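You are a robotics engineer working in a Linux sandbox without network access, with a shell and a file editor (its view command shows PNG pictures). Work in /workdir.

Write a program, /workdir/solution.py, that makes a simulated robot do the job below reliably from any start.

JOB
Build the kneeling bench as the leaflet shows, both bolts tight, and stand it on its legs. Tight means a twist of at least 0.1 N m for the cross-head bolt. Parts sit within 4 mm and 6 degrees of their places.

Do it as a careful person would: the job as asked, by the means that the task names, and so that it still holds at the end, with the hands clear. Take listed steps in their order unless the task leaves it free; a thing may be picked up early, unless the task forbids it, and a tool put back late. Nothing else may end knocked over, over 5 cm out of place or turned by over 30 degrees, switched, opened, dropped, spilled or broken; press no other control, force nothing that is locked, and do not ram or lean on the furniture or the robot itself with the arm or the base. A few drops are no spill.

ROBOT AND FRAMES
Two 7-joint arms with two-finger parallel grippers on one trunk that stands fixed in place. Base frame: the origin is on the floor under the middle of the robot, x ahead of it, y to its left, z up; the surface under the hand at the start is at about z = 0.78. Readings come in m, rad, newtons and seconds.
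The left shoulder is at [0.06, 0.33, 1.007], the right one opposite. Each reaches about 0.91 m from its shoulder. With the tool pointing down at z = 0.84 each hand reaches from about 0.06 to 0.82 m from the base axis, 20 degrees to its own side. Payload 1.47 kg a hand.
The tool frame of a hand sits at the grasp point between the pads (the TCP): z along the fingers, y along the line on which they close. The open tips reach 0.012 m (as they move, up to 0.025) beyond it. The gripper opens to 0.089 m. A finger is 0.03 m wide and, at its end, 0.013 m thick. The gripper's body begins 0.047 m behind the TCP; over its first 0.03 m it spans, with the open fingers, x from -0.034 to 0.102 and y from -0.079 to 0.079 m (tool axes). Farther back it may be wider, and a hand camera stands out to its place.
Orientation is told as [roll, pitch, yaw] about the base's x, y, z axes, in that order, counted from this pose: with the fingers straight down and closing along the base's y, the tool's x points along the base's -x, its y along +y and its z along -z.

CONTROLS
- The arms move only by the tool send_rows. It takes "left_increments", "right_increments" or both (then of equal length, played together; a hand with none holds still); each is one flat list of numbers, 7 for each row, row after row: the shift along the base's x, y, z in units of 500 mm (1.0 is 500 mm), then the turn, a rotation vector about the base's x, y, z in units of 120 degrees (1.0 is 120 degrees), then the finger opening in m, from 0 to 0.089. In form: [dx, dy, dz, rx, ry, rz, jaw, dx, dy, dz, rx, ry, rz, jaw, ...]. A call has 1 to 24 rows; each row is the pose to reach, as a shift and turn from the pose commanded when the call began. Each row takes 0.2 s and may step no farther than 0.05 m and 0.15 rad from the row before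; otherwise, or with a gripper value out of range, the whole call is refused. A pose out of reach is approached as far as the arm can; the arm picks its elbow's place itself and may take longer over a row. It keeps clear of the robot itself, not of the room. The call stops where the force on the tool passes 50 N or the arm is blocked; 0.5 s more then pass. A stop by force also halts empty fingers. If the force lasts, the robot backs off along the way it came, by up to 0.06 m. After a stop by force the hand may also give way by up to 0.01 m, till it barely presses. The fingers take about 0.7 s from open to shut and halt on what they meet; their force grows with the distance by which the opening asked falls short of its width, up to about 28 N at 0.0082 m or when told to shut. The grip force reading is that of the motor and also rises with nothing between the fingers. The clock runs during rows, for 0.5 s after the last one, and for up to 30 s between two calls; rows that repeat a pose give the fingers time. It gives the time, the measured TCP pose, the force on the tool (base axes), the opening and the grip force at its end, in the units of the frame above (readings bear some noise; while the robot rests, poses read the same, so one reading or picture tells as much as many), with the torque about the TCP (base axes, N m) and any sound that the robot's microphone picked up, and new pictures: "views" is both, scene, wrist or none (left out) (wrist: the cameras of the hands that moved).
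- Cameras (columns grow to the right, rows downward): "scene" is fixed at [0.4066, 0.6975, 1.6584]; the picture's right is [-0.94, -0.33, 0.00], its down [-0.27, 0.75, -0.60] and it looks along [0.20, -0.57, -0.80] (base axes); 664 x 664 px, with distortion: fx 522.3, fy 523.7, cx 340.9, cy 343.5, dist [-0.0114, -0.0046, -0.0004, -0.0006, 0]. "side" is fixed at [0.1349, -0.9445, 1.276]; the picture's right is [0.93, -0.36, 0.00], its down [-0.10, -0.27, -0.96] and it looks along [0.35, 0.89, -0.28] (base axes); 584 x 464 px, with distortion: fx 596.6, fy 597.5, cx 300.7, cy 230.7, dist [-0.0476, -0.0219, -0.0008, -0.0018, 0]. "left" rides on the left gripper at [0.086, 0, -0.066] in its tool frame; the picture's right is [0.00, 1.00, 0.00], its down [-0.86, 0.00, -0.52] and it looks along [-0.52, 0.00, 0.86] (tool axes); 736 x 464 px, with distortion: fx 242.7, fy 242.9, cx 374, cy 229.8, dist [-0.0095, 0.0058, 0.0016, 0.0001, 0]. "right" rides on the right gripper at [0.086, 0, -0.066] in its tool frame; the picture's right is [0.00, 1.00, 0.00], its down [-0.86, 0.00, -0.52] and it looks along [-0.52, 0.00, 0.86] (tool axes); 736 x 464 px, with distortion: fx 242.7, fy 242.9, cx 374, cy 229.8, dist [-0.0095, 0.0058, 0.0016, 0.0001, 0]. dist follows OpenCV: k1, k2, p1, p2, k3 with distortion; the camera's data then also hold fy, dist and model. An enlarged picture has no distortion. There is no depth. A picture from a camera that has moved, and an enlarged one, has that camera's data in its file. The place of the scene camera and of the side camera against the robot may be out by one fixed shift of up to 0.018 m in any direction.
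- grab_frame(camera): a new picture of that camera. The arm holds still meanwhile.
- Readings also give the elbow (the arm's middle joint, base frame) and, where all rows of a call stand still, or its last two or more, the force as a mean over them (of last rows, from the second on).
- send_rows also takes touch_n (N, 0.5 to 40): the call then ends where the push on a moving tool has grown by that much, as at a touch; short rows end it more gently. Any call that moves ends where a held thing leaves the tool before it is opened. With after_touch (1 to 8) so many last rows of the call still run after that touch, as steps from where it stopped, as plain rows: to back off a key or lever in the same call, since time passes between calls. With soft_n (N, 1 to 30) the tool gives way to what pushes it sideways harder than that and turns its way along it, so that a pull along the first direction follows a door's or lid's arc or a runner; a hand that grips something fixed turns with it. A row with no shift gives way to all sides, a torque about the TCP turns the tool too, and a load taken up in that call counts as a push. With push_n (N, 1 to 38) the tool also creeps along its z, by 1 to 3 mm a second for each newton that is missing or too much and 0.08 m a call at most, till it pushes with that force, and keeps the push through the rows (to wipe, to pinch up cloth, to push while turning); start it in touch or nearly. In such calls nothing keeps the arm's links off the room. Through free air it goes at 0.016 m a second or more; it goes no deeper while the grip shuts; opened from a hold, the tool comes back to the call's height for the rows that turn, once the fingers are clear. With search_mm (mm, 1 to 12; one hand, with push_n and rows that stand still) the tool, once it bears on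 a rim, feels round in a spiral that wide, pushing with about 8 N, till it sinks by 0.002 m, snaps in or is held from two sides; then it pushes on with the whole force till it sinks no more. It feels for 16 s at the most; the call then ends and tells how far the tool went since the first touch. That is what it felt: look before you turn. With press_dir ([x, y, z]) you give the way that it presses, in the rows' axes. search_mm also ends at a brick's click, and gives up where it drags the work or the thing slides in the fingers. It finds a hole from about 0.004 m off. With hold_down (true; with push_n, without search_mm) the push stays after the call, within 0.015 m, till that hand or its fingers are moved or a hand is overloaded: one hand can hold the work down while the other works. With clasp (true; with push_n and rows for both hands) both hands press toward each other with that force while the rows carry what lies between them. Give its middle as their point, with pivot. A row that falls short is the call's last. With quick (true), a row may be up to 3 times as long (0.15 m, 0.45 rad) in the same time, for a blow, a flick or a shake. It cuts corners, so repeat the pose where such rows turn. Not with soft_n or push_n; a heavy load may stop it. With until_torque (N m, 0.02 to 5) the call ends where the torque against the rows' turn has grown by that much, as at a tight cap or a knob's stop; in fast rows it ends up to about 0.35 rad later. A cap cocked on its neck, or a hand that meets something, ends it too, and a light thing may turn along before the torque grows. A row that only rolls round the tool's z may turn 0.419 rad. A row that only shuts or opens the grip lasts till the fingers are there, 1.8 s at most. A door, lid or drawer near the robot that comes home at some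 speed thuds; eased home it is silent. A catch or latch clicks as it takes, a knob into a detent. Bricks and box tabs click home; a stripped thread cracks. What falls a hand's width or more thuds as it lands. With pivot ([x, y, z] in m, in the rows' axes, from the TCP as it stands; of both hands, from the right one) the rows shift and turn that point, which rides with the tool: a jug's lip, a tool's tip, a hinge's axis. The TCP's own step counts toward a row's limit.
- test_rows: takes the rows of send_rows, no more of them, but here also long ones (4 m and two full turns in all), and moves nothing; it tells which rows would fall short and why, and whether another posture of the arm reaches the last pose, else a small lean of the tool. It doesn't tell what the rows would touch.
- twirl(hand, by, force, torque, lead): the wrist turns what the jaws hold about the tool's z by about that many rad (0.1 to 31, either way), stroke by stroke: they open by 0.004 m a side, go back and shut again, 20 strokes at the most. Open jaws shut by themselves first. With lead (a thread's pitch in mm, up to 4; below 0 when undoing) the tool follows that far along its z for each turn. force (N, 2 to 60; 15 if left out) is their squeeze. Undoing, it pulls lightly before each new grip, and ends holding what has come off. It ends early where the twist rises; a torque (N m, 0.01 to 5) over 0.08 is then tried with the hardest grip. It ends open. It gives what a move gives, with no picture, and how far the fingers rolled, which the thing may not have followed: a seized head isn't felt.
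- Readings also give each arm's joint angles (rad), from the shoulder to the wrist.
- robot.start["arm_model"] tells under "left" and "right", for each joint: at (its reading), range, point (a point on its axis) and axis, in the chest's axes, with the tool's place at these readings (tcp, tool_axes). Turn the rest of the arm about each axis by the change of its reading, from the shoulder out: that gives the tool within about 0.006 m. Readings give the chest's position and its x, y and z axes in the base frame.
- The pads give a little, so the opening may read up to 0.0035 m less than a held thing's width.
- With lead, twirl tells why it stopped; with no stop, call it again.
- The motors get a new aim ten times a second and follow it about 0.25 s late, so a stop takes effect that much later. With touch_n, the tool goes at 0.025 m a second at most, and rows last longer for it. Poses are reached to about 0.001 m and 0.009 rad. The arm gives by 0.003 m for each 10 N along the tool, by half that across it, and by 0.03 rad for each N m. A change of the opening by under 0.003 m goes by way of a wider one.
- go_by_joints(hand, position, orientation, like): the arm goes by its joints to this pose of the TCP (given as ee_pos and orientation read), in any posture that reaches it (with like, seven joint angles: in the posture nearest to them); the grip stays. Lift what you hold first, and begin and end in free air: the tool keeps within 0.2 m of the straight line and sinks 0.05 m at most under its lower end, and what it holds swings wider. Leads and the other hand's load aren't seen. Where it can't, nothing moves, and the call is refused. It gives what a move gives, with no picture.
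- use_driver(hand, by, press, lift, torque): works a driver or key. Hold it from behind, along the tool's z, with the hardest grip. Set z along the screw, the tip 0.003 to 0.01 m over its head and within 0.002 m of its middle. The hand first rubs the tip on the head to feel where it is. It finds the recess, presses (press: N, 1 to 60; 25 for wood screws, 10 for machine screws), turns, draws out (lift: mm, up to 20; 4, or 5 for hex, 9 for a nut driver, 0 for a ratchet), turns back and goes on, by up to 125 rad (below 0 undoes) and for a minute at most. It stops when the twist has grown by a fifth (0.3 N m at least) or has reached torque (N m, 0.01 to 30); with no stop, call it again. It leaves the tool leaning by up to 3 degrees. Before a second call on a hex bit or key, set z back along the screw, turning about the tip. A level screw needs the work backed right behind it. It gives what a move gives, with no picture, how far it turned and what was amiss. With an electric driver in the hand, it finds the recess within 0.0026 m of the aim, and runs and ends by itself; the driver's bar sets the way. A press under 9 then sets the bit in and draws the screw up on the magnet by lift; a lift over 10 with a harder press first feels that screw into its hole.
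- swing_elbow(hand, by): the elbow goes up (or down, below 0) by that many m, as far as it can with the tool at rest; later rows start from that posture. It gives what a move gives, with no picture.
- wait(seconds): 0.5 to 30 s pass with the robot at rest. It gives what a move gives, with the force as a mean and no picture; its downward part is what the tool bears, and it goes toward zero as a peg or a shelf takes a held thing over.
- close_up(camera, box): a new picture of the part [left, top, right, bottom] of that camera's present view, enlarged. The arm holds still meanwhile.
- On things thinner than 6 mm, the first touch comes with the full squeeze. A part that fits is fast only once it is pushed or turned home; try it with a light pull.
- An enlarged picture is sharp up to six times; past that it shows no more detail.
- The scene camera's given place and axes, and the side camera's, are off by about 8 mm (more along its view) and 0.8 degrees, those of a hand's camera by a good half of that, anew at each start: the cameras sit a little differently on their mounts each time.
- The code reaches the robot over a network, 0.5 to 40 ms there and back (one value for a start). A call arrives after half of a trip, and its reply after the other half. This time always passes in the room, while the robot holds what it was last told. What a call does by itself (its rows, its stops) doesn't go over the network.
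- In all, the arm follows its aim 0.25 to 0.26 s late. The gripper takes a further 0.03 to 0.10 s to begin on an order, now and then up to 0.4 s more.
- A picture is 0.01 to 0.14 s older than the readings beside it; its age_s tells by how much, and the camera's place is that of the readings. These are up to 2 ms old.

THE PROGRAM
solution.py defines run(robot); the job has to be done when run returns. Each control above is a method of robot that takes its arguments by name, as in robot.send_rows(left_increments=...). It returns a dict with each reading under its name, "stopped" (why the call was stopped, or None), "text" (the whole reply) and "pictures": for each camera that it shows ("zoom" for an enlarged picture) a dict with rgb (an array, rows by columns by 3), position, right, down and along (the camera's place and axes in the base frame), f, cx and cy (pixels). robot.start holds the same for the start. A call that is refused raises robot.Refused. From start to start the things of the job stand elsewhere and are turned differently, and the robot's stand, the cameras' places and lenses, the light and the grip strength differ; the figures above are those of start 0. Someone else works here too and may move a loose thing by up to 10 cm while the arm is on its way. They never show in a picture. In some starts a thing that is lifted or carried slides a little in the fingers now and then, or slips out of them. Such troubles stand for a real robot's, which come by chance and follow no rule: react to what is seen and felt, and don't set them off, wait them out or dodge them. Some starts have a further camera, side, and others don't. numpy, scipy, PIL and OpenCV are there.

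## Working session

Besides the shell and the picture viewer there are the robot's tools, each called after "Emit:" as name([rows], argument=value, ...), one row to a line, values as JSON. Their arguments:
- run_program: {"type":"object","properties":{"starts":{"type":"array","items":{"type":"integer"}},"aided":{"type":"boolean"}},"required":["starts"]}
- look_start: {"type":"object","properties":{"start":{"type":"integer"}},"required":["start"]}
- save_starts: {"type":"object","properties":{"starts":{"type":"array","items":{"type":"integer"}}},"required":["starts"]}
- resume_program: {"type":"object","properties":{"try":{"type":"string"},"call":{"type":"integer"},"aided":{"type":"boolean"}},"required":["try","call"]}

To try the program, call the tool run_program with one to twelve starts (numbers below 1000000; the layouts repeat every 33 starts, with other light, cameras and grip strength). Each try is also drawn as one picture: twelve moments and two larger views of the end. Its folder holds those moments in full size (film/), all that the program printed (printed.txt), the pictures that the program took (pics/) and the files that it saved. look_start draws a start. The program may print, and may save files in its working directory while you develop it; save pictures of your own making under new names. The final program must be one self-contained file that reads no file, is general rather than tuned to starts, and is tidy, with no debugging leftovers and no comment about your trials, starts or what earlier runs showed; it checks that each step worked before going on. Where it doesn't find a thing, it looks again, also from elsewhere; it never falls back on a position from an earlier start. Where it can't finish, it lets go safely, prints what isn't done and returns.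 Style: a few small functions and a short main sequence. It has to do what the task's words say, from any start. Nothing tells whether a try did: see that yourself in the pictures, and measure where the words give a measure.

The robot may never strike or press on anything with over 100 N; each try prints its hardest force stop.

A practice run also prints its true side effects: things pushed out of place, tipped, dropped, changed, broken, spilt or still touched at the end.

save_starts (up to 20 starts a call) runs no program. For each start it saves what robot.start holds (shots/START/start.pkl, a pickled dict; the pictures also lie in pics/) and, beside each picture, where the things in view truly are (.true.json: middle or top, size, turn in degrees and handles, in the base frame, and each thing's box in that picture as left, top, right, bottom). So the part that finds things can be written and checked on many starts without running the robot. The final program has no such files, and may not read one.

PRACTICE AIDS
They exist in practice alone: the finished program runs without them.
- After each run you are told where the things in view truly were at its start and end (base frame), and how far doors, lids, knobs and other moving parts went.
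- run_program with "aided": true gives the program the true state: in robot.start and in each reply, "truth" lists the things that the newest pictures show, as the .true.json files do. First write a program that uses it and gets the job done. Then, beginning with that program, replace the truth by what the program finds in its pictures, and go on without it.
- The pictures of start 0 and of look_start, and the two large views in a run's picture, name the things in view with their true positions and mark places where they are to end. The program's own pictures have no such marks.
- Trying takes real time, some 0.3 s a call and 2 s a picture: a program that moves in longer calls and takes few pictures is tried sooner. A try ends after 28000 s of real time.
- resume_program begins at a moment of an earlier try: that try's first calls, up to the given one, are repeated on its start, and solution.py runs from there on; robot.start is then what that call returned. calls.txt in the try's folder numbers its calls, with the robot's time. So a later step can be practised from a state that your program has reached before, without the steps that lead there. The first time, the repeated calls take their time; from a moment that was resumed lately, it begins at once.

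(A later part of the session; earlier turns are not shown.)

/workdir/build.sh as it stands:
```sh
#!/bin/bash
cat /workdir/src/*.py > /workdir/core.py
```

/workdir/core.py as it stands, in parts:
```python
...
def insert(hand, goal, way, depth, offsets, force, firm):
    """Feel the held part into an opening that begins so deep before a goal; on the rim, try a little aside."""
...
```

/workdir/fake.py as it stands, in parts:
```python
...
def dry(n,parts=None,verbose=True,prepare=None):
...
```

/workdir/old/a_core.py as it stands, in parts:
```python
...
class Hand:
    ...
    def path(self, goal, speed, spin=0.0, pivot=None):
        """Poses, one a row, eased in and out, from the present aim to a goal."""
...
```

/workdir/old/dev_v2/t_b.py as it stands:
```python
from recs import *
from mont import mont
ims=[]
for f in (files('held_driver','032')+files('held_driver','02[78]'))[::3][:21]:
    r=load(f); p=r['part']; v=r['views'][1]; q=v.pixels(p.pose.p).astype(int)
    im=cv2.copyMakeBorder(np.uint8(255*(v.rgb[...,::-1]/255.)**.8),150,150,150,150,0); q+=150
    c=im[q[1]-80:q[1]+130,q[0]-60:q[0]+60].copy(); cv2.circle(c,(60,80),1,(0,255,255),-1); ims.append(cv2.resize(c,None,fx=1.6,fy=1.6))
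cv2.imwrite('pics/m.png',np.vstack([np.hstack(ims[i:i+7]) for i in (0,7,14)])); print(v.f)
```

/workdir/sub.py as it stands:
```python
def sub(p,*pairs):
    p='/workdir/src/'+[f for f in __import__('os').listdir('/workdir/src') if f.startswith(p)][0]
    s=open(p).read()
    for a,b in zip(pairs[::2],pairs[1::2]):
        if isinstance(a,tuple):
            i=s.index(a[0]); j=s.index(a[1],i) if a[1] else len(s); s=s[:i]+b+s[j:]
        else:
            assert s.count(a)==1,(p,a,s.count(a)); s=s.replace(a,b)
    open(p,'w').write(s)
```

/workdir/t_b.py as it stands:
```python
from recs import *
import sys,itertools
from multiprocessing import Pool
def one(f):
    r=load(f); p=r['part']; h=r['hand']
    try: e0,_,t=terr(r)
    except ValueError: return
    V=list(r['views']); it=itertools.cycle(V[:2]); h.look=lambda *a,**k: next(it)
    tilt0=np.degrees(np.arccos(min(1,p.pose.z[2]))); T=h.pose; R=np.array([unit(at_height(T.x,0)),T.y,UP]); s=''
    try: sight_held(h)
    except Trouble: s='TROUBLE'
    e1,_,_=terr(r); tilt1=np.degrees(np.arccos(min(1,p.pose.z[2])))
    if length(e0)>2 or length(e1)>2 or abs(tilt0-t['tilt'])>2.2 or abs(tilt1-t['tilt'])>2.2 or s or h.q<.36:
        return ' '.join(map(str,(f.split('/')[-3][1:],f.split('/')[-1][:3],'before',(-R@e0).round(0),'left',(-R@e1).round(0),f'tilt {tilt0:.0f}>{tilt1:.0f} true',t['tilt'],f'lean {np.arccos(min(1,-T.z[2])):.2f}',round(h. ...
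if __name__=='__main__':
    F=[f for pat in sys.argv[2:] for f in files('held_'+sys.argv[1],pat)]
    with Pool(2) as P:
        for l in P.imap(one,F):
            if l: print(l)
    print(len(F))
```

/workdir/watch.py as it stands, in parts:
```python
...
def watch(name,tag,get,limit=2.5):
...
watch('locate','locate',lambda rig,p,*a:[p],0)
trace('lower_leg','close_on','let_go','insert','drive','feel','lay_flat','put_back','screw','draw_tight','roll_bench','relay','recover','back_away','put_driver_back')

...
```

```bash
cd /workdir; export OMP_NUM_THREADS=1; python - <<'EOF'
from sub import sub
sub('f','    hand.q=match\n    swing','    swing','    hand.q=match\n    if match','    if match')
EOF
sed -i 's/round(h.q,2),//; s/ or h.q<.36//' t_b.py; ./build.sh; cat > t_all.py <<'EOF'
import fake,sys,io,contextlib
from multiprocessing import Pool
def one(n):
    s=io.StringIO()
    with contextlib.redirect_stdout(s): fake.dry(n,verbose=2)
    return s.getvalue().strip()
with Pool(2) as P:
    for l in P.imap(one,range(20)): print(l.replace(' | ',' ').replace('ln','')[:330],flush=True)
EOF
time python t_all.py
```

```text
0 ok t=462 calls=248 cpu=14 leg:l 0.45 r0.7 s163 leg:l 0.15 r-2.4 s58 loc:l 0.00 r-0.2 s153 loc:r 0.18 r1.4 s162 loc:r 0.05 r0.8 s190 loc:r 0.00 r0.8 s164 bol:l 0.00 r-0.0 s151 bol:l 0.00 r0.0 s71 dri:l 0.00 r0.1 s191 sea:r 0.00 r0.7 s141 sea:r 0.10 r0.8 s93
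1 ok t=490 calls=261 cpu=15 leg:r 0.30 r-0.4 s94 leg:r 0.00 r-0.4 s198 loc:l 0.00 r0.4 s135 loc:r 0.18 r1.3 s37 loc:r 0.05 r1.3 s62 loc:l 0.00 r-0.4 s170 bol:r 0.00 r1.4 s220 bol:r 0.00 r0.9 s224 dri:l 0.00 r0.7 s236 sea:l 0.00 r-0.4 s156 sea:l 0.10 r-0.5 s119
2 ok t=474 calls=255 cpu=11 leg:r 0.45 r-0.8 s156 leg:l 0.00 r0.7 s153 loc:l 0.00 r0.1 s237 loc:r 0.18 r1.1 s250 loc:r 0.05 r0.7 s180 loc:r 0.00 r0.7 s208 bol:l 0.00 r0.2 s195 bol:r 0.00 r-0.5 s62 dri:l 0.00 r-0.3 s218 sea:r 0.00 r0.6 s232 sea:l 0.10 r-0.7 s245
3 ok t=475 calls=255 cpu=12 leg:l 0.45 r0.3 s245 leg:l 0.00 r0.3 s131 loc:l 0.00 r0.1 s245 loc:r 0.18 r1.5 s219 loc:r 0.05 r0.9 s226 loc:l 0.00 r-0.8 s235 bol:l 0.00 r-0.1 s55 bol:l 0.15 r0.2 s54 dri:l 0.00 r-0.4 s229 sea:r 0.00 r0.8 s238 sea:r 0.10 r0.9 s185
4 ok t=450 calls=244 cpu=10 leg:l 0.45 r0.2 s136 leg:l 0.15 r0.3 s46 loc:l 0.00 r0.0 s57 loc:r 0.18 r1.4 s144 loc:r 0.05 r0.9 s160 loc:r 0.00 r0.8 s135 bol:r 0.15 r-0.5 s52 bol:l 0.00 r-1.5 s56 dri:l 0.00 r-0.0 s95 sea:l 0.00 r-1.1 s195 sea:l 0.10 r-1.2 s135
5 ok t=467 calls=255 cpu=12 leg:l 0.45 r0.5 s233 leg:l 0.00 r0.5 s97 loc:l 0.00 r0.6 s171 loc:r 0.18 r1.4 s250 loc:r 0.05 r0.8 s229 loc:r 0.00 r0.7 s253 bol:l 0.15 r-1.0 s86 bol:l 0.45 r-1.9 s233 dri:l 0.00 r0.2 s197 sea:r 0.00 r0.7 s230 sea:r 0.10 r0.8 s180
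6 ok t=473 calls=256 cpu=13 leg:l 0.45 r0.4 s239 leg:l 0.00 r0.5 s134 loc:l 0.20 r0.0 s202 loc:r 0.18 r1.2 s217 loc:r 0.05 r0.7 s232 loc:r 0.00 r0.6 s248 bol:l 0.00 r0.1 s127 bol:r 0.00 r0.7 s163 dri:l 0.00 r-0.0 s223 sea:r 0.00 r0.6 s222 sea:r 0.10 r0.7 s176
7 ok t=470 calls=253 cpu=10 leg:l 0.45 r-0.2 s191 leg:l 0.00 r-0.0 s79 loc:l 0.20 r-0.1 s164 loc:r 0.18 r2.0 s250 loc:r 0.05 r0.8 s194 loc:r 0.00 r0.8 s168 bol:l 0.00 r0.3 s106 bol:l 0.30 r0.1 s36 dri:l 0.00 r0.2 s105 sea:r 0.00 r0.7 s145 sea:r 0.10 r0.8 s97
8 ok t=458 calls=248 cpu=9 leg:l 0.45 r0.6 s249 leg:l 0.00 r0.6 s113 loc:l 0.00 r0.1 s232 loc:r 0.18 r1.2 s241 loc:r 0.05 r0.9 s187 loc:l 0.00 r-0.7 s200 bol:l 0.00 r0.2 s241 bol:l 0.00 r0.3 s112 dri:l 0.00 r-0.1 s200 sea:r 0.00 r0.7 s234 sea:l 0.10 r-0.8 s246
9 ok t=461 calls=249 cpu=9 leg:l 0.45 r0.3 s213 leg:l 0.00 r0.3 s81 loc:l 0.00 r-1.2 s111 loc:r 0.18 r1.3 s155 loc:r 0.05 r0.8 s195 loc:r 0.00 r0.7 s168 bol:r 0.00 r-0.5 s83 bol:l 0.30 r2.4 s165 dri:l 0.00 r0.3 s225 sea:r 0.00 r0.7 s143 sea:r 0.10 r0.7 s97
10 ok t=460 calls=248 cpu=10 leg:l 0.45 r0.3 s181 leg:l 0.15 r0.4 s87 loc:l 0.00 r-0.0 s132 loc:r 0.18 r1.4 s168 loc:r 0.05 r0.8 s188 loc:r 0.00 r0.8 s163 bol:l 0.15 r-0.8 s74 bol:l 0.30 r0.3 s58 dri:l 0.00 r0.4 s147 sea:r 0.00 r0.8 s140 sea:r 0.10 r0.8 s91
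11 ok t=455 calls=246 cpu=10 leg:l 0.45 r0.7 s236 leg:l 0.00 r-2.5 s101 loc:l 0.00 r-0.2 s200 loc:r 0.18 r1.2 s114 loc:r 0.05 r0.6 s193 loc:r 0.00 r0.5 s162 bol:l 0.00 r0.2 s152 bol:l 0.00 r0.5 s237 dri:l 0.00 r-0.2 s240 sea:r 0.00 r0.5 s134 sea:r 0.10 r0.6 s94
12 ok t=474 calls=255 cpu=11 leg:l 0.45 r0.0 s243 leg:l 0.00 r0.1 s121 loc:l 0.00 r0.1 s247 loc:r 0.18 r1.8 s189 loc:r 0.05 r0.7 s211 loc:r 0.00 r0.6 s239 bol:r 0.15 r-0.5 s77 bol:r 0.00 r1.1 s128 dri:l 0.00 r0.3 s233 sea:r 0.00 r0.6 s244 sea:r 0.10 r0.7 s197
13 ok t=467 calls=250 cpu=10 leg:l 0.30 r-0.2 s142 leg:l 0.00 r-0.2 s68 loc:l 0.00 r0.4 s135 loc:r 0.18 r2.0 s220 loc:r 0.05 r0.8 s168 loc:r 0.00 r0.7 s141 bol:l 0.00 r0.1 s90 bol:l 0.00 r-0.2 s131 dri:l 0.00 r0.4 s248 sea:r 0.00 r0.7 s117 sea:r 0.27 r0.9 s116
14 ok t=480 calls=259 cpu=13 leg:r 0.45 r-0.7 s141 leg:r 0.00 r-0.5 s74 loc:l 0.20 r0.2 s223 loc:r 0.18 r1.4 s174 loc:r 0.05 r1.0 s163 loc:l 0.00 r-0.7 s236 bol:l 0.00 r0.6 s218 bol:l 0.45 r-1.6 s245 dri:l 0.00 r-0.3 s185 sea:l 0.00 r-0.7 s225 sea:l 0.10 r-0.8 s175
15 ok t=485 calls=261 cpu=14 leg:l 0.30 r0.1 s84 leg:l 0.00 r0.2 s184 loc:l 0.20 r0.1 s247 loc:r 0.18 r1.4 s194 loc:r 0.05 r0.9 s186 loc:l 0.00 r-0.6 s186 bol:l 0.00 r-0.0 s156 bol:r 0.15 r-0.6 s60 dri:l 0.00 r0.3 s222 sea:r 0.00 r0.8 s232 sea:r 0.10 r0.7 s228
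16 ok t=466 calls=248 cpu=13 leg:l 0.45 r0.7 s158 leg:l 0.15 r-2.4 s55 loc:l 0.00 r-0.1 s122 loc:r 0.18 r2.0 s211 loc:r 0.05 r0.8 s160 loc:r 0.00 r0.7 s133 bol:l 0.00 r0.7 s58 bol:l 0.30 r0.1 s44 dri:l 0.00 r-0.4 s195 sea:r 0.00 r0.7 s109 sea:r 0.27 r0.8 s109
17 ok t=481 calls=257 cpu=13 leg:r 0.45 r-0.8 s237 leg:r 0.00 r2.5 s185 loc:l 0.20 r0.6 s245 loc:r 0.18 r1.3 s55 loc:r 0.05 r1.3 s73 loc:l 0.00 r-0.4 s159 bol:r 0.00 r-0.4 s97 bol:r 0.00 r-0.8 s186 dri:r 0.00 r-0.8 s83 sea:l 0.00 r-0.4 s144 sea:l 0.10 r-0.5 s107
18 ok t=478 calls=256 cpu=12 leg:r 0.45 r-0.8 s102 leg:l 0.00 r0.5 s65 loc:l 0.20 r0.2 s214 loc:r 0.18 r1.7 s135 loc:r 0.05 r1.2 s192 loc:l 0.00 r-0.6 s214 bol:r 0.00 r1.1 s169 bol:r 0.15 r0.9 s55 dri:l 0.00 r0.4 s218 sea:l 0.00 r-0.6 s202 sea:r 0.10 r0.8 s195
19 ok t=450 calls=242 cpu=11 leg:r 0.45 r-0.9 s141 leg:r 0.00 r-0.6 s96 loc:r 0.00 r-1.1 s73 loc:r 0.18 r1.4 s159 loc:r 0.05 r0.9 s146 loc:r 0.00 r0.8 s170 bol:r 0.00 r0.4 s55 bol:r 0.00 r0.6 s85 dri:r 0.70 r-2.2 s46 sea:r 0.00 r0.7 s192 sea:r 0.10 r0.8 s247
real	1m58.008s
user	3m50.348s
sys	0m0.774s
```

```bash
cd /workdir; cp -r src old/src_0335; cat > solution.py <<'EOF'
import sys; sys.path.insert(0,'/workdir')
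import watch, core
from spy import run
watch.LIMIT[:]=[5,2600]
EOF
grep -n "^trace" watch.py; sed -i "s/^trace('lower_leg',/trace('drop_in','carry_over','lower_leg',/" watch.py; python -c "import solution"
```

```text
47:trace('lower_leg','close_on','let_go','insert','drive','feel','lay_flat','put_back','screw','draw_tight','roll_bench','relay','recover','back_away','put_driver_back')
```

Emit:
run_program(starts=[232,250,248,243,41,42,43,44,47,48,49,51], aided=true)

```text
start 232: the program ran to its end; ended at 960 s after 654 calls; force stops 0; side effects: none; picture: runs/053_start232/film.png
truly, at the start (base frame, m): bench seat middle [0.308, -0.177, 0.79], turned -88.0 degrees; bench leg middle [0.516, -0.075, 0.881], turned -91.0 degrees; bench leg middle [0.515, -0.145, 0.881], turned 89.0 degrees; locking bar middle [0.596, 0.088, 0.789], turned -3.0 degrees; cross-head bolt middle [0.438, -0.012, 0.799], turned -157.0 degrees; cross-head bolt middle [0.482, -0.262, 0.799], turned 70.0 degrees; electric cross screwdriver middle [0.352, 0.173, 0.939], turned 0.0 degrees; way bar (green end pushed in: it drives in; red: o middle [0.352, 0.169, 0.888], slid to 0.005 (shut -0.005, open 0.005); cross screwdriver middle [0.435, 0.175, 0.881], turned 0.0 degrees; electric cross screwdriver shaft middle [0.352, 0.174, 0.835], turned to 0.0 degrees (shut 0.0, open 360.0); flaxseed eye pillow middle [0.526, -0.625, 0.792]; rolled green yoga mat middle [0.775, -0.389, 0.841]; tool block middle [0.394, 0.174, 0.815], turned 0.0 degrees; leg holder middle [0.515, -0.135, 0.795], turned -91.0 degrees; cork yoga block middle [0.72, -0.65, 0.818], turned -2.0 degrees
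truly, at the end (base frame, m): bench seat middle [0.305, -0.137, 0.941], turned -89.0 degrees; bench leg middle [0.296, -0.297, 0.857], turned -89.0 degrees; bench leg middle [0.29, 0.023, 0.857], turned -89.0 degrees; locking bar middle [0.301, -0.137, 0.913], turned 91.0 degrees; cross-head bolt middle [0.3, -0.052, 0.919], turned 94.0 degrees; cross-head bolt middle [0.303, -0.222, 0.919], turned 133.0 degrees; electric cross screwdriver middle [0.352, 0.173, 0.939], turned 0.0 degrees; way bar (green end pushed in: it drives in; red: o middle [0.352, 0.169, 0.888], slid to 0.005 (shut -0.005, open 0.005); cross screwdriver middle [0.435, 0.173, 0.881], turned -13.0 degrees; electric cross screwdriver shaft middle [0.352, 0.174, 0.835], turned to -0.1 degrees (shut 0.0, open 360.0); tool block middle [0.394, 0.174, 0.815], turned 0.0 degrees; flaxseed eye pillow middle [0.526, -0.625, 0.792]
truly, parts that move: way bar (green end pushed in: it drives in; red: o slides from -5 (shut) to 5 (open) mm: 5 at the start, 5 to 5 on the way, 5 at the end; electric cross screwdriver shaft turns from 0 (shut) to 360 (open) degrees: 0 at the start, -0.1 to 0 on the way, -0.1 at the end; right prop table drawer slides from 0 (shut) to 705 (open) mm: 0 at the start, 0 to 0 on the way, 0 at the end
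#20 held locking bar moved 10.4 err [ -0.4   0.1 -10.9] yaw -30.4/-30.0 tilt 7.3/0 q [0.55, 0.55] m
screw False 0.813; screw True 0.813; screw True 0.812; #59 sight driver moved 5.2 err [-1.5 -2.3  0. ] yaw -13.2/-13.0 tilt 0.0/2 q [0.46] max 0.46
The bench is built, its bolts are tight and it stands on its legs.
sim 960 real 1632

start 250: the program ran to its end; ended at 1069 s after 638 calls; force stops 0; side effects: none; picture: runs/053_start250/film.png
truly, at the start (base frame, m): bench seat middle [0.461, -0.333, 0.79], turned -138.0 degrees; bench leg middle [0.702, -0.371, 0.881], turned -134.0 degrees; bench leg middle [0.653, -0.421, 0.881], turned 46.0 degrees; locking bar middle [0.776, -0.216, 0.789], turned -42.0 degrees; cross-head bolt middle [0.719, -0.24, 0.799], turned 141.0 degrees; cross-head bolt middle [0.692, -0.261, 0.799], turned 35.0 degrees
truly, at the end (base frame, m): bench seat middle [0.49, -0.304, 0.941], turned -137.0 degrees; bench leg middle [0.364, -0.404, 0.857], turned -137.0 degrees; bench leg middle [0.6, -0.188, 0.857], turned -138.0 degrees; locking bar middle [0.487, -0.302, 0.913], turned 42.0 degrees; cross-head bolt middle [0.55, -0.244, 0.919], turned 50.0 degrees; cross-head bolt middle [0.425, -0.359, 0.919], turned 4.0 degrees; flaxseed eye pillow middle [0.319, -0.778, 0.792]
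truly, parts that move: way bar (green end pushed in: it drives in; red: o slides from -5 (shut) to 5 (open) mm: 5 at the start, 5 to 5 on the way, 5 at the end; electric cross screwdriver shaft turns from 0 (shut) to 360 (open) degrees: 0 at the start, 0 to 0 on the way, 0 at the end; left prop table drawer slides from 0 (shut) to 705 (open) mm: 0 at the start, 0 to 0 on the way, 0 at the end; right prop table drawer slides from 0 (shut) to 705 (open) mm: 0 at the start, 0 to 0 on the way, 0 at the end
#18 held locking bar moved 16.8 err [ 4.7 -3.  15.5] yaw -42.1/-42.0 tilt 3.5/0 q [0.52, 0.58] max 
#22 held locking bar moved 0.6 err [ 2.1 -5.3 16. ] yaw -72.2/-72.0 tilt 0.4/4 q [0.65, 0.66] max 0
screw True 0.813; screw True 0.812; #60 sight seat moved 2.9 err [1.1 2.4 0. ] yaw 41.7/-138.0 tilt 0.0/0 q [0.56] max 0.56
The bench is built, its bolts are tight and it stands on its legs.
sim 1069 real 1850

start 248: the program ran to its end; ended at 973 s after 645 calls; force stops 0; side effects: none; picture: runs/053_start248/film.png
truly, at the start (base frame, m): bench seat middle [0.322, -0.183, 0.79], turned -88.0 degrees; bench leg middle [0.578, -0.143, 0.881], turned -113.0 degrees; bench leg middle [0.55, -0.208, 0.881], turned 67.0 degrees; locking bar middle [0.501, 0.085, 0.789], turned 0.0 degrees; cross-head bolt middle [0.562, 0.039, 0.799], turned -73.0 degrees; cross-head bolt middle [0.45, 0.033, 0.799], turned 129.0 degrees; electric cross screwdriver middle [0.29, 0.184, 0.939], turned 9.0 degrees; cross screwdriver middle [0.372, 0.199, 0.881], turned 9.0 degrees; way bar (green end pushed in: it drives in; red: o middle [0.291, 0.18, 0.888], slid to 0.005 (shut -0.005, open 0.005); electric cross screwdriver shaft middle [0.29, 0.185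, 0.835], turned to 0.0 degrees (shut 0.0, open 360.0); tool block middle [0.332, 0.192, 0.815], turned 9.0 degrees; flaxseed eye pillow middle [0.526, -0.625, 0.792]; leg holder middle [0.554, -0.199, 0.795], turned -113.0 degrees; rolled green yoga mat middle [0.775, -0.388, 0.841]
truly, at the end (base frame, m): bench seat middle [0.315, -0.112, 0.941], turned -88.0 degrees; bench leg middle [0.298, 0.048, 0.857], turned -88.0 degrees; bench leg middle [0.309, -0.272, 0.857], turned -88.0 degrees; locking bar middle [0.311, -0.112, 0.913], turned 92.0 degrees; cross-head bolt middle [0.309, -0.027, 0.919], turned -71.0 degrees; cross-head bolt middle [0.315, -0.197, 0.919], turned -13.0 degrees; electric cross screwdriver middle [0.29, 0.184, 0.939], turned 9.0 degrees; cross screwdriver middle [0.372, 0.2, 0.881], turned 28.0 degrees; way bar (green end pushed in: it drives in; red: o middle [0.291, 0.18, 0.888], slid to 0.005 (shut -0.005, open 0.005); electric cross screwdriver shaft middle [0.29, 0.185, 0.835], turned to 0.0 degrees (shut 0.0, open 360.0); tool block middle [0.332, 0.192, 0.815], turned 9.0 degrees; flaxseed eye pillow middle [0.526, -0.625, 0.792]
truly, parts that move: way bar (green end pushed in: it drives in; red: o slides from -5 (shut) to 5 (open) mm: 5 at the start, 5 to 5 on the way, 5 at the end; electric cross screwdriver shaft turns from 0 (shut) to 360 (open) degrees: 0 at the start, 0 to 0 on the way, 0 at the end; left prop table drawer slides from 0 (shut) to 705 (open) mm: 0 at the start, 0 to 0 on the way, 0 at the end; right prop table drawer slides from 0 (shut) to 705 (open) mm: 0 at the start, 0 to 0 on the way, 0 at the end
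screw True 0.813; screw True 0.812; The bench is built, its bolts are tight and it stands on its legs.
sim 973 real 1619

start 243: the program ran to its end; ended at 1136 s after 715 calls; force stops 0; side effects: none; picture: runs/053_start243/film.png
truly, at the start (base frame, m): bench seat middle [0.374, 0.026, 0.79], turned -97.0 degrees; bench leg middle [0.611, 0.189, 0.881], turned -103.0 degrees; bench leg middle [0.595, 0.121, 0.881], turned 77.0 degrees; locking bar middle [0.598, 0.292, 0.789], turned 0.0 degrees; cross-head bolt middle [0.675, -0.044, 0.799], turned 161.0 degrees; cross-head bolt middle [0.599, -0.083, 0.799], turned -172.0 degrees; electric cross screwdriver middle [0.377, 0.381, 0.939], turned 19.0 degrees; way bar (green end pushed in: it drives in; red: o middle [0.378, 0.376, 0.888], slid to 0.005 (shut -0.005, open 0.005); cross screwdriver middle [0.455, 0.409, 0.881], turned 19.0 degrees; electric cross screwdriver shaft middle [0.377, 0.381, 0.835], turned to 0.0 degrees (shut 0.0, open 360.0); tool block middle [0.417, 0.396, 0.815], turned 19.0 degrees; leg holder middle [0.597, 0.13, 0.795], turned -103.0 degrees
truly, at the end (base frame, m): bench seat middle [0.362, 0.028, 0.941], turned -97.0 degrees; bench leg middle [0.37, 0.189, 0.857], turned -97.0 degrees; bench leg middle [0.331, -0.129, 0.857], turned -97.0 degrees; locking bar middle [0.358, 0.029, 0.913], turned 83.0 degrees; electric cross screwdriver middle [0.377, 0.381, 0.939], turned 19.0 degrees; cross screwdriver middle [0.455, 0.409, 0.881], turned 18.0 degrees; way bar (green end pushed in: it drives in; red: o middle [0.378, 0.376, 0.888], slid to 0.005 (shut -0.005, open 0.005); electric cross screwdriver shaft middle [0.377, 0.381, 0.835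], turned to -0.0 degrees (shut 0.0, open 360.0); tool block middle [0.417, 0.396, 0.815], turned 19.0 degrees
truly, parts that move: way bar (green end pushed in: it drives in; red: o slides from -5 (shut) to 5 (open) mm: 5 at the start, 5 to 5 on the way, 5 at the end; electric cross screwdriver shaft turns from 0 (shut) to 360 (open) degrees: 0 at the start, 0 to 0 on the way, -0 at the end
#38 locate bolt moved 1.2 err [-0.5 -0.5  0.5] yaw -90.0/-172.0 tilt 0.0/0 q [0.58] max 0.58
#40 locate bolt moved 0.1 err [-0.5 -0.4  0.5] yaw -93.6/-172.0 tilt 0.0/0 q [0.56, 0.49] max 0.57
#42 locate bolt moved 0.7 err [-0.3  0.3  0.5] yaw -93.2/-172.0 tilt 0.0/0 q [0.55] max 0.55
screw True 0.813; screw True 0.812; #63 sight seat moved 1.7 err [-0.1  2.7 -0. ] yaw 83.5/-96.0 tilt 0.0/0 q [0.61] max 0.61
Trouble with standing the bench up: the right arm stopped: stopped in row 12 (right hand): the held thing left the tool; the comma
#65 locate seat moved 65.8 err [ 0.2  0.2 -0.4] yaw 83.1/-97.0 tilt 95.9/96 q [0.19, 0.25] max 0.59
The bench is built, its bolts are tight and it stands on its legs.
sim 1136 real 1863

start 41: the program ran to its end; ended at 1068 s after 736 calls; force stops 0; side effects: none; picture: runs/053_start41/film.png
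truly, at the start (base frame, m): bench seat middle [0.339, 0.015, 0.79], turned -87.0 degrees; bench leg middle [0.539, 0.069, 0.881], turned -90.0 degrees; bench leg middle [0.539, -0.001, 0.881], turned 90.0 degrees; locking bar middle [0.549, 0.302, 0.789], turned 0.0 degrees; cross-head bolt middle [0.524, 0.221, 0.799], turned -69.0 degrees; cross-head bolt middle [0.648, 0.176, 0.799], turned -46.0 degrees; electric cross screwdriver middle [0.337, 0.408, 0.939], turned -14.0 degrees; cross screwdriver middle [0.418, 0.388, 0.881], turned -14.0 degrees; way bar (green end pushed in: it drives in; red: o middle [0.336, 0.403, 0.888], slid to 0.005 (shut -0.005, open 0.005); electric cross screwdriver shaft middle [0.337, 0.409, 0.835], turned to 0.0 degrees (shut 0.0, open 360.0); leg holder middle [0.539, 0.009, 0.795], turned -90.0 degrees; tool block middle [0.379, 0.398, 0.815], turned -14.0 degrees
truly, at the end (base frame, m): bench seat middle [0.35, 0.01, 0.941], turned -96.0 degrees; bench leg middle [0.355, 0.17, 0.857], turned -96.0 degrees; bench leg middle [0.321, -0.148, 0.857], turned -96.0 degrees; locking bar middle [0.346, 0.01, 0.913], turned 84.0 degrees; electric cross screwdriver middle [0.337, 0.408, 0.939], turned -14.0 degrees; way bar (green end pushed in: it drives in; red: o middle [0.336, 0.403, 0.888], slid to 0.005 (shut -0.005, open 0.005); cross screwdriver middle [0.418, 0.386, 0.881], turned -13.0 degrees; electric cross screwdriver shaft middle [0.337, 0.409, 0.835], turned to -0.0 degrees (shut 0.0, open 360.0); tool block middle [0.379, 0.398, 0.815], turned -14.0 degrees; flaxseed eye pillow middle [0.526, -0.425, 0.792]
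truly, parts that move: way bar (green end pushed in: it drives in; red: o slides from -5 (shut) to 5 (open) mm: 5 at the start, 5 to 5 on the way, 5 at the end; electric cross screwdriver shaft turns from 0 (shut) to 360 (open) degrees: 0 at the start, 0 to 0 on the way, -0 at the end; left prop table drawer slides from 0 (shut) to 705 (open) mm: 0 at the start, 0 to 0 on the way, 0 at the end; right prop table drawer slides from 0 (shut) to 705 (open) mm: 0 at the start, 0 to 0 on the way, 0 at the end
Trouble with fitting the locking bar: the locking bar does not go in
#27 locate locking bar moved 8.2 err [0.8 0.8 0.1] yaw 94.9/95.0 tilt 1.9/2 q [0.29, 0.3] max 0.61
#29 inspect locking bar moved 3.9 err [1.1 0.5 4. ] yaw 94.8/95.0 tilt 0.0/2 q [0.42, 0.32] max 0.6
screw False 0.817; screw True 0.813; screw True 0.812; #60 held driver moved 3.8 err [ 3.1 -1.1  4.1] yaw -11.6/-12.0 tilt 0.4/1 q [0.47, 0.68] max 0.69
The bench is built, its bolts are tight and it stands on its legs.
sim 1068 real 1735

start 42: the program ran to its end; ended at 951 s after 620 calls; force stops 0; side effects: none; picture: runs/053_start42/film.png
truly, at the start (base frame, m): bench seat middle [0.435, 0.109, 0.79], turned -92.0 degrees; bench leg middle [0.641, 0.19, 0.881], turned -91.0 degrees; bench leg middle [0.639, 0.12, 0.881], turned 89.0 degrees; locking bar middle [0.715, 0.422, 0.789], turned 129.0 degrees; cross-head bolt middle [0.555, 0.252, 0.799], turned 156.0 degrees; cross-head bolt middle [0.616, -0.02, 0.799], turned 49.0 degrees; electric cross screwdriver middle [0.436, 0.403, 0.939], turned 35.0 degrees; way bar (green end pushed in: it drives in; red: o middle [0.439, 0.399, 0.888], slid to 0.005 (shut -0.005, open 0.005); cross screwdriver middle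 [0.504, 0.451, 0.881], turned 35.0 degrees; electric cross screwdriver shaft middle [0.436, 0.403, 0.835], turned to 0.0 degrees (shut 0.0, open 360.0); tool block middle [0.47, 0.428, 0.815], turned 35.0 degrees; leg holder middle [0.639, 0.13, 0.795], turned -91.0 degrees
truly, at the end (base frame, m): bench seat middle [0.435, 0.109, 0.941], turned -91.0 degrees; bench leg middle [0.427, 0.269, 0.857], turned -91.0 degrees; bench leg middle [0.419, -0.051, 0.857], turned -91.0 degrees; locking bar middle [0.43, 0.108, 0.913], turned -91.0 degrees; cross-head bolt middle [0.43, 0.024, 0.919], turned 137.0 degrees; electric cross screwdriver middle [0.436, 0.403, 0.939], turned 35.0 degrees; way bar (green end pushed in: it drives in; red: o middle [0.439, 0.399, 0.888], slid to 0.005 (shut -0.005, open 0.005); cross screwdriver middle [0.506, 0.454, 0.881], turned 24.0 degrees; electric cross screwdriver shaft middle [0.436, 0.403, 0.835], turned to -0.1 degrees (shut 0.0, open 360.0); tool block middle [0.47, 0.428, 0.815], turned 35.0 degrees
truly, parts that move: way bar (green end pushed in: it drives in; red: o slides from -5 (shut) to 5 (open) mm: 5 at the start, 5 to 5 on the way, 5 at the end; electric cross screwdriver shaft turns from 0 (shut) to 360 (open) degrees: 0 at the start, -0.1 to 0 on the way, -0.1 at the end; left prop table drawer slides from 0 (shut) to 705 (open) mm: 0 at the start, 0 to 0 on the way, 0 at the end
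screw True 0.812; screw True 0.813; The bench is built, its bolts are tight and it stands on its legs.
sim 951 real 1554

start 43: the program ran to its end; ended at 923 s after 612 calls; force stops 0; side effects: none; picture: runs/053_start43/film.png
truly, at the start (base frame, m): bench seat middle [0.465, 0.086, 0.79], turned -91.0 degrees; bench leg middle [0.675, 0.19, 0.881], turned -90.0 degrees; bench leg middle [0.675, 0.12, 0.881], turned 90.0 degrees; locking bar middle [0.759, 0.284, 0.789], turned -6.0 degrees; cross-head bolt middle [0.775, 0.159, 0.799], turned 146.0 degrees; cross-head bolt middle [0.645, -0.001, 0.799], turned 136.0 degrees; electric cross screwdriver middle [0.508, 0.44, 0.939], turned 22.0 degrees; way bar (green end pushed in: it drives in; red: o middle [0.51, 0.436, 0.888], slid to 0.005 (shut -0.005, open 0.005); electric cross screwdriver shaft middle [0.508, 0.441, 0.835], turned to 0.0 degrees (shut 0.0, open 360.0); cross screwdriver middle [0.585, 0.473, 0.881], turned 22.0 degrees; tool block middle [0.547, 0.457, 0.815], turned 22.0 degrees; flaxseed eye pillow middle [0.676, -0.375, 0.792]; leg holder middle [0.675, 0.13, 0.795], turned -90.0 degrees
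truly, at the end (base frame, m): bench seat middle [0.464, 0.086, 0.941], turned -91.0 degrees; bench leg middle [0.454, 0.247, 0.857], turned -90.0 degrees; bench leg middle [0.451, -0.073, 0.857], turned -90.0 degrees; locking bar middle [0.459, 0.087, 0.913], turned 89.0 degrees; cross-head bolt middle [0.461, 0.171, 0.919], turned 66.0 degrees; electric cross screwdriver middle [0.508, 0.44, 0.939], turned 22.0 degrees; way bar (green end pushed in: it drives in; red: o middle [0.51, 0.436, 0.888], slid to 0.005 (shut -0.005, open 0.005); cross screwdriver middle [0.588, 0.473, 0.881], turned 16.0 degrees; electric cross screwdriver shaft middle [0.508, 0.441, 0.835], turned to 0.0 degrees (shut 0.0, open 360.0); tool block middle [0.547, 0.457, 0.815], turned 22.0 degrees
truly, parts that move: way bar (green end pushed in: it drives in; red: o slides from -5 (shut) to 5 (open) mm: 5 at the start, 5 to 5 on the way, 5 at the end; electric cross screwdriver shaft turns from 0 (shut) to 360 (open) degrees: 0 at the start, 0 to 0 on the way, 0 at the end
screw True 0.813; screw True 0.812; The bench is built, its bolts are tight and it stands on its legs.
sim 923 real 1601

start 44: the program ran to its end; ended at 1463 s after 729 calls; force stops 0; side effects: none; picture: runs/053_start44/film.png
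truly, at the start (base frame, m): bench seat middle [0.375, 0.165, 0.79], turned -94.0 degrees; bench leg middle [0.607, 0.24, 0.881], turned -67.0 degrees; bench leg middle [0.635, 0.175, 0.881], turned 113.0 degrees; locking bar middle [0.572, 0.435, 0.789], turned 2.0 degrees; cross-head bolt middle [0.492, 0.118, 0.799], turned -91.0 degrees; cross-head bolt middle [0.627, 0.342, 0.799], turned 37.0 degrees; electric cross screwdriver middle [0.341, 0.514, 0.939], turned 2.0 degrees; way bar (green end pushed in: it drives in; red: o middle [0.341, 0.51, 0.888], slid to 0.005 (shut -0.005, open 0.005); cross screwdriver middle [0.424, 0.519, 0.881], turned 2.0 degrees; electric cross screwdriver shaft middle [0.341, 0.515, 0.835], turned to 0.0 degrees (shut 0.0, open 360.0); tool block middle [0.383, 0.517, 0.815], turned 2.0 degrees; leg holder middle [0.631, 0.184, 0.795], turned -67.0 degrees; flaxseed eye pillow middle [0.576, -0.275, 0.792]; rolled green yoga mat middle [0.825, -0.038, 0.841]
truly, at the end (base frame, m): bench seat middle [0.371, 0.167, 0.79], turned -93.0 degrees; bench leg middle [0.362, 0.007, 0.875], turned -93.0 degrees; bench leg middle [0.38, 0.327, 0.875], turned -93.0 degrees; locking bar middle [0.371, 0.167, 0.819], turned 87.0 degrees; cross-head bolt middle [0.376, 0.252, 0.812], turned -135.0 degrees; cross-head bolt middle [0.366, 0.082, 0.813], turned 86.0 degrees; leg holder middle [0.631, 0.184, 0.795], turned -67.0 degrees
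truly, parts that move: way bar (green end pushed in: it drives in; red: o slides from -5 (shut) to 5 (open) mm: 5 at the start, 5 to 5 on the way, 5 at the end; electric cross screwdriver shaft turns from 0 (shut) to 360 (open) degrees: 0 at the start, 0 to 0 on the way, 0 at the end; left prop table drawer slides from 0 (shut) to 705 (open) mm: 0 at the start, 0 to 0 on the way, 0 at the end
screw True 0.813; screw True 0.812; #56 locate seat moved 1.1 err [-0.   0.3  0. ] yaw 86.6/-93.0 tilt 0.0/0 q [0.33, 0.51] max 0.52
#58 locate seat moved 1.9 err [0.4 0.1 0. ] yaw 86.6/-93.0 tilt 0.0/0 q [0.32, 0.5] max 0.51
#60 locate seat moved 2.2 err [0.4 0.4 0. ] yaw 86.7/-93.0 tilt 0.0/0 q [0.32, 0.49] max 0.52
#62 locate seat moved 1.2 err [0.1 1.  0. ] yaw 86.6/-93.0 tilt 0.0/0 q [0.32, 0.49] max 0.51
#64 locate seat moved 2.5 err [0.2 1.  0. ] yaw 86.7/-93.0 tilt 0.0/0 q [0.32, 0.49] max 0.51
Trouble with standing the bench up: the seat does not stay in its place
#66 locate seat moved 0.0 err [-1.   1.9 -0. ] yaw 86.8/-93.0 tilt 0.0/0 q [0.32, 0.46] max 0.5
Trouble with standing the bench up: the seat is not to be seen
FAIL Abort() ['print_']
sim 1463 real 3138

start 47: the program ran to its end; ended at 952 s after 634 calls; force stops 0; side effects: none; picture: runs/053_start47/film.png
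truly, at the start (base frame, m): bench seat middle [0.37, -0.056, 0.79], turned -91.0 degrees; bench leg middle [0.586, 0.064, 0.881], turned -85.0 degrees; bench leg middle [0.593, -0.006, 0.881], turned 95.0 degrees; locking bar middle [0.604, 0.235, 0.789], turned 1.0 degrees; cross-head bolt middle [0.479, 0.122, 0.799], turned -173.0 degrees; cross-head bolt middle [0.537, 0.177, 0.799], turned 57.0 degrees; electric cross screwdriver middle [0.335, 0.367, 0.939], turned -28.0 degrees; cross screwdriver middle [0.408, 0.329, 0.881], turned -28.0 degrees; way bar (green end pushed in: it drives in; red: o middle [0.332, 0.363, 0.888], slid to 0.005 (shut -0.005, open 0.005); electric cross screwdriver shaft middle [0.334, 0.368, 0.835], turned to 0.0 degrees (shut 0.0, open 360.0); flaxseed eye pillow middle [0.576, -0.475, 0.792]; tool block middle [0.372, 0.348, 0.815], turned -28.0 degrees; rolled green yoga mat middle [0.825, -0.238, 0.841]; cork yoga block middle [0.77, -0.5, 0.818], turned -2.0 degrees; leg holder middle [0.592, 0.004, 0.795], turned -85.0 degrees
truly, at the end (base frame, m): bench seat middle [0.371, -0.058, 0.941], turned -91.0 degrees; bench leg middle [0.357, -0.218, 0.857], turned -91.0 degrees; bench leg middle [0.362, 0.102, 0.857], turned -91.0 degrees; locking bar middle [0.367, -0.058, 0.913], turned 89.0 degrees; cross-head bolt middle [0.367, -0.143, 0.919], turned -146.0 degrees; cross-head bolt middle [0.369, 0.027, 0.919], turned 171.0 degrees; electric cross screwdriver middle [0.335, 0.367, 0.939], turned -28.0 degrees; way bar (green end pushed in: it drives in; red: o middle [0.332, 0.363, 0.888], slid to 0.005 (shut -0.005, open 0.005); cross screwdriver middle [0.41, 0.331, 0.881], turned -15.0 degrees; electric cross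 screwdriver shaft middle [0.334, 0.368, 0.835], turned to -0.0 degrees (shut 0.0, open 360.0); tool block middle [0.372, 0.348, 0.815], turned -28.0 degrees
truly, parts that move: way bar (green end pushed in: it drives in; red: o slides from -5 (shut) to 5 (open) mm: 5 at the start, 5 to 5 on the way, 5 at the end; electric cross screwdriver shaft turns from 0 (shut) to 360 (open) degrees: 0 at the start, 0 to 0 on the way, -0 at the end; right prop table drawer slides from 0 (shut) to 705 (open) mm: 0 at the start, 0 to 0 on the way, 0 at the end
screw True 0.813; screw True 0.812; The bench is built, its bolts are tight and it stands on its legs.
sim 952 real 1592

start 48: the program ran to its end; ended at 983 s after 648 calls; force stops 0; side effects: none; picture: runs/053_start48/film.png
truly, at the start (base frame, m): bench seat middle [0.327, 0.023, 0.79], turned -84.0 degrees; bench leg middle [0.547, 0.189, 0.881], turned -96.0 degrees; bench leg middle [0.54, 0.119, 0.881], turned 84.0 degrees; locking bar middle [0.554, 0.279, 0.789], turned 0.0 degrees; cross-head bolt middle [0.597, -0.029, 0.799], turned 71.0 degrees; cross-head bolt middle [0.622, 0.328, 0.799], turned 121.0 degrees; electric cross screwdriver middle [0.372, 0.378, 0.939], turned 34.0 degrees; way bar (green end pushed in: it drives in; red: o middle [0.375, 0.374, 0.888], slid to 0.005 (shut -0.005, open 0.005); cross screwdriver middle [0.441, 0.426, 0.881], turned 34.0 degrees; electric cross screwdriver shaft middle [0.372, 0.378, 0.835], turned to 0.0 degrees (shut 0.0, open 360.0); tool block middle [0.407, 0.402, 0.815], turned 34.0 degrees; leg holder middle [0.541, 0.129, 0.795], turned -96.0 degrees; flaxseed eye pillow middle [0.526, -0.425, 0.792]; rolled green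 yoga mat middle [0.775, -0.189, 0.841]; left prop table drawer middle [0.572, 0.238, 0.663], slid to 0.0 (shut 0.0, open 0.705)
truly, at the end (base frame, m): bench seat middle [0.326, 0.023, 0.941], turned -93.0 degrees; bench leg middle [0.324, 0.183, 0.857], turned -94.0 degrees; bench leg middle [0.305, -0.136, 0.857], turned -93.0 degrees; locking bar middle [0.322, 0.024, 0.913], turned 87.0 degrees; cross-head bolt middle [0.318, -0.062, 0.919], turned 43.0 degrees; cross-head bolt middle [0.328, 0.108, 0.919], turned 84.0 degrees; electric cross screwdriver middle [0.372, 0.378, 0.939], turned 34.0 degrees; cross screwdriver middle [0.443, 0.426, 0.881], turned 18.0 degrees; way bar (green end pushed in: it drives in; red: o middle [0.375, 0.374, 0.888], slid to 0.005 (shut -0.005, open 0.005); electric cross screwdriver shaft middle [0.372, 0.378, 0.835], turned to 0.0 degrees (shut 0.0, open 360.0); tool block middle [0.407, 0.402, 0.815], turned 34.0 degrees; flaxseed eye pillow middle [0.526, -0.425, 0.792]
truly, parts that move: way bar (green end pushed in: it drives in; red: o slides from -5 (shut) to 5 (open) mm: 5 at the start, 5 to 5 on the way, 5 at the end; electric cross screwdriver shaft turns from 0 (shut) to 360 (open) degrees: 0 at the start, 0 to 0 on the way, 0 at the end; left prop table drawer slides from 0 (shut) to 705 (open) mm: 0 at the start, 0 to 0 on the way, 0 at the end; right prop table drawer slides from 0 (shut) to 705 (open) mm: 0 at the start, 0 to 0 on the way, 0 at the end
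screw True 0.813; screw True 0.812; #56 sight seat moved 0.9 err [-1.4  2.5  0. ] yaw 95.7/-84.0 tilt 0.0/0 q [0.6] max 0.6
The bench is built, its bolts are tight and it stands on its legs.
sim 983 real 1695

start 49: the program ran to its end; ended at 996 s after 660 calls; force stops 0; side effects: none; picture: runs/053_start49/film.png
truly, at the start (base frame, m): bench seat middle [0.477, 0.118, 0.79], turned -93.0 degrees; bench leg middle [0.693, 0.259, 0.881], turned -64.0 degrees; bench leg middle [0.724, 0.196, 0.881], turned 116.0 degrees; locking bar middle [0.74, 0.376, 0.789], turned -2.0 degrees; cross-head bolt middle [0.661, 0.052, 0.799], turned -77.0 degrees; cross-head bolt middle [0.751, 0.04, 0.799], turned -54.0 degrees; electric cross screwdriver middle [0.441, 0.519, 0.939], turned -10.0 degrees; cross screwdriver middle [0.523, 0.505, 0.881], turned -10.0 degrees; way bar (green end pushed in: it drives in; red: o middle [0.44, 0.514, 0.888], slid to 0.005 (shut -0.005, open 0.005); electric cross screwdriver shaft middle [0.441, 0.519, 0.835], turned to 0.0 degrees (shut 0.0, open 360.0); tool block middle [0.482, 0.512, 0.815], turned -10.0 degrees; leg holder middle [0.719, 0.205, 0.795], turned -64.0 degrees; flaxseed eye pillow middle [0.676, -0.325, 0.792]
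truly, at the end (base frame, m): bench seat middle [0.475, 0.119, 0.941], turned -92.0 degrees; bench leg middle [0.471, 0.28, 0.857], turned -92.0 degrees; bench leg middle [0.456, -0.04, 0.857], turned -93.0 degrees; locking bar middle [0.471, 0.119, 0.913], turned 87.0 degrees; electric cross screwdriver middle [0.441, 0.519, 0.939], turned -10.0 degrees; way bar (green end pushed in: it drives in; red: o middle [0.44, 0.514, 0.888], slid to 0.005 (shut -0.005, open 0.005); cross screwdriver middle [0.526, 0.503, 0.881], turned -22.0 degrees; electric cross screwdriver shaft middle [0.441, 0.519, 0.835], turned to 0.0 degrees (shut 0.0, open 360.0); tool block middle [0.482, 0.512, 0.815], turned -10.0 degrees
truly, parts that move: way bar (green end pushed in: it drives in; red: o slides from -5 (shut) to 5 (open) mm: 5 at the start, 5 to 5 on the way, 5 at the end; electric cross screwdriver shaft turns from 0 (shut) to 360 (open) degrees: 0 at the start, 0 to 0 on the way, 0 at the end; left prop table drawer slides from 0 (shut) to 705 (open) mm: 0 at the start, 0 to 0 on the way, 0 at the end
screw True 0.813; screw True 0.812; The bench is built, its bolts are tight and it stands on its legs.
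sim 996 real 1650

start 51: the program ran to its end; ended at 947 s after 616 calls; force stops 0; side effects: none; picture: runs/053_start51/film.png
truly, at the start (base frame, m): bench seat middle [0.399, -0.062, 0.79], turned -84.0 degrees; bench leg middle [0.61, 0.078, 0.881], turned -94.0 degrees; bench leg middle [0.605, 0.008, 0.881], turned 86.0 degrees; locking bar middle [0.584, 0.247, 0.789], turned 2.0 degrees; cross-head bolt middle [0.564, -0.108, 0.799], turned 55.0 degrees; cross-head bolt middle [0.566, 0.14, 0.799], turned -66.0 degrees; electric cross screwdriver middle [0.367, 0.344, 0.939], turned 20.0 degrees; way bar (green end pushed in: it drives in; red: o middle [0.368, 0.34, 0.888], slid to 0.005 (shut -0.005, open 0.005); cross screwdriver middle [0.445, 0.374, 0.881], turned 20.0 degrees; electric cross screwdriver shaft middle [0.366, 0.345, 0.835], turned to 0.0 degrees (shut 0.0, open 360.0); leg holder middle [0.606, 0.018, 0.795], turned -94.0 degrees; flaxseed eye pillow middle [0.576, -0.475, 0.792]; tool block middle [0.406, 0.36, 0.815], turned 20.0 degrees; left prop table drawer middle [0.622, 0.188, 0.663], slid to 0.0 (shut 0.0, open 0.705); cork yoga block middle [0.77, -0.5, 0.818], turned -2.0 degrees
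truly, at the end (base frame, m): bench seat middle [0.394, -0.022, 0.941], turned -100.0 degrees; bench leg middle [0.353, -0.177, 0.857], turned -100.0 degrees; bench leg middle [0.412, 0.137, 0.857], turned -100.0 degrees; locking bar middle [0.39, -0.021, 0.913], turned 79.0 degrees; cross-head bolt middle [0.406, 0.062, 0.919], turned -121.0 degrees; cross-head bolt middle [0.375, -0.105, 0.919], turned -96.0 degrees; electric cross screwdriver middle [0.367, 0.344, 0.939], turned 20.0 degrees; cross screwdriver middle [0.445, 0.373, 0.881], turned 15.0 degrees; way bar (green end pushed in: it drives in; red: o middle [0.368, 0.34, 0.888], slid to 0.005 (shut -0.005, open 0.005); electric cross screwdriver shaft middle [0.366, 0.345, 0.835], turned to -0.0 degrees (shut 0.0, open 360.0); tool block middle [0.406, 0.36, 0.815], turned 20.0 degrees
truly, parts that move: way bar (green end pushed in: it drives in; red: o slides from -5 (shut) to 5 (open) mm: 5 at the start, 5 to 5 on the way, 5 at the end; electric cross screwdriver shaft turns from 0 (shut) to 360 (open) degrees: 0 at the start, 0 to 0 on the way, -0 at the end; left prop table drawer slides from 0 (shut) to 705 (open) mm: 0 at the start, 0 to 0 on the way, 0 at the end; right prop table drawer slides from 0 (shut) to 705 (open) mm: 0 at the start, 0 to 0 on the way, 0 at the end
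screw True 0.813; screw True 0.812; The bench is built, its bolts are tight and it stands on its legs.
sim 946 real 1586
```

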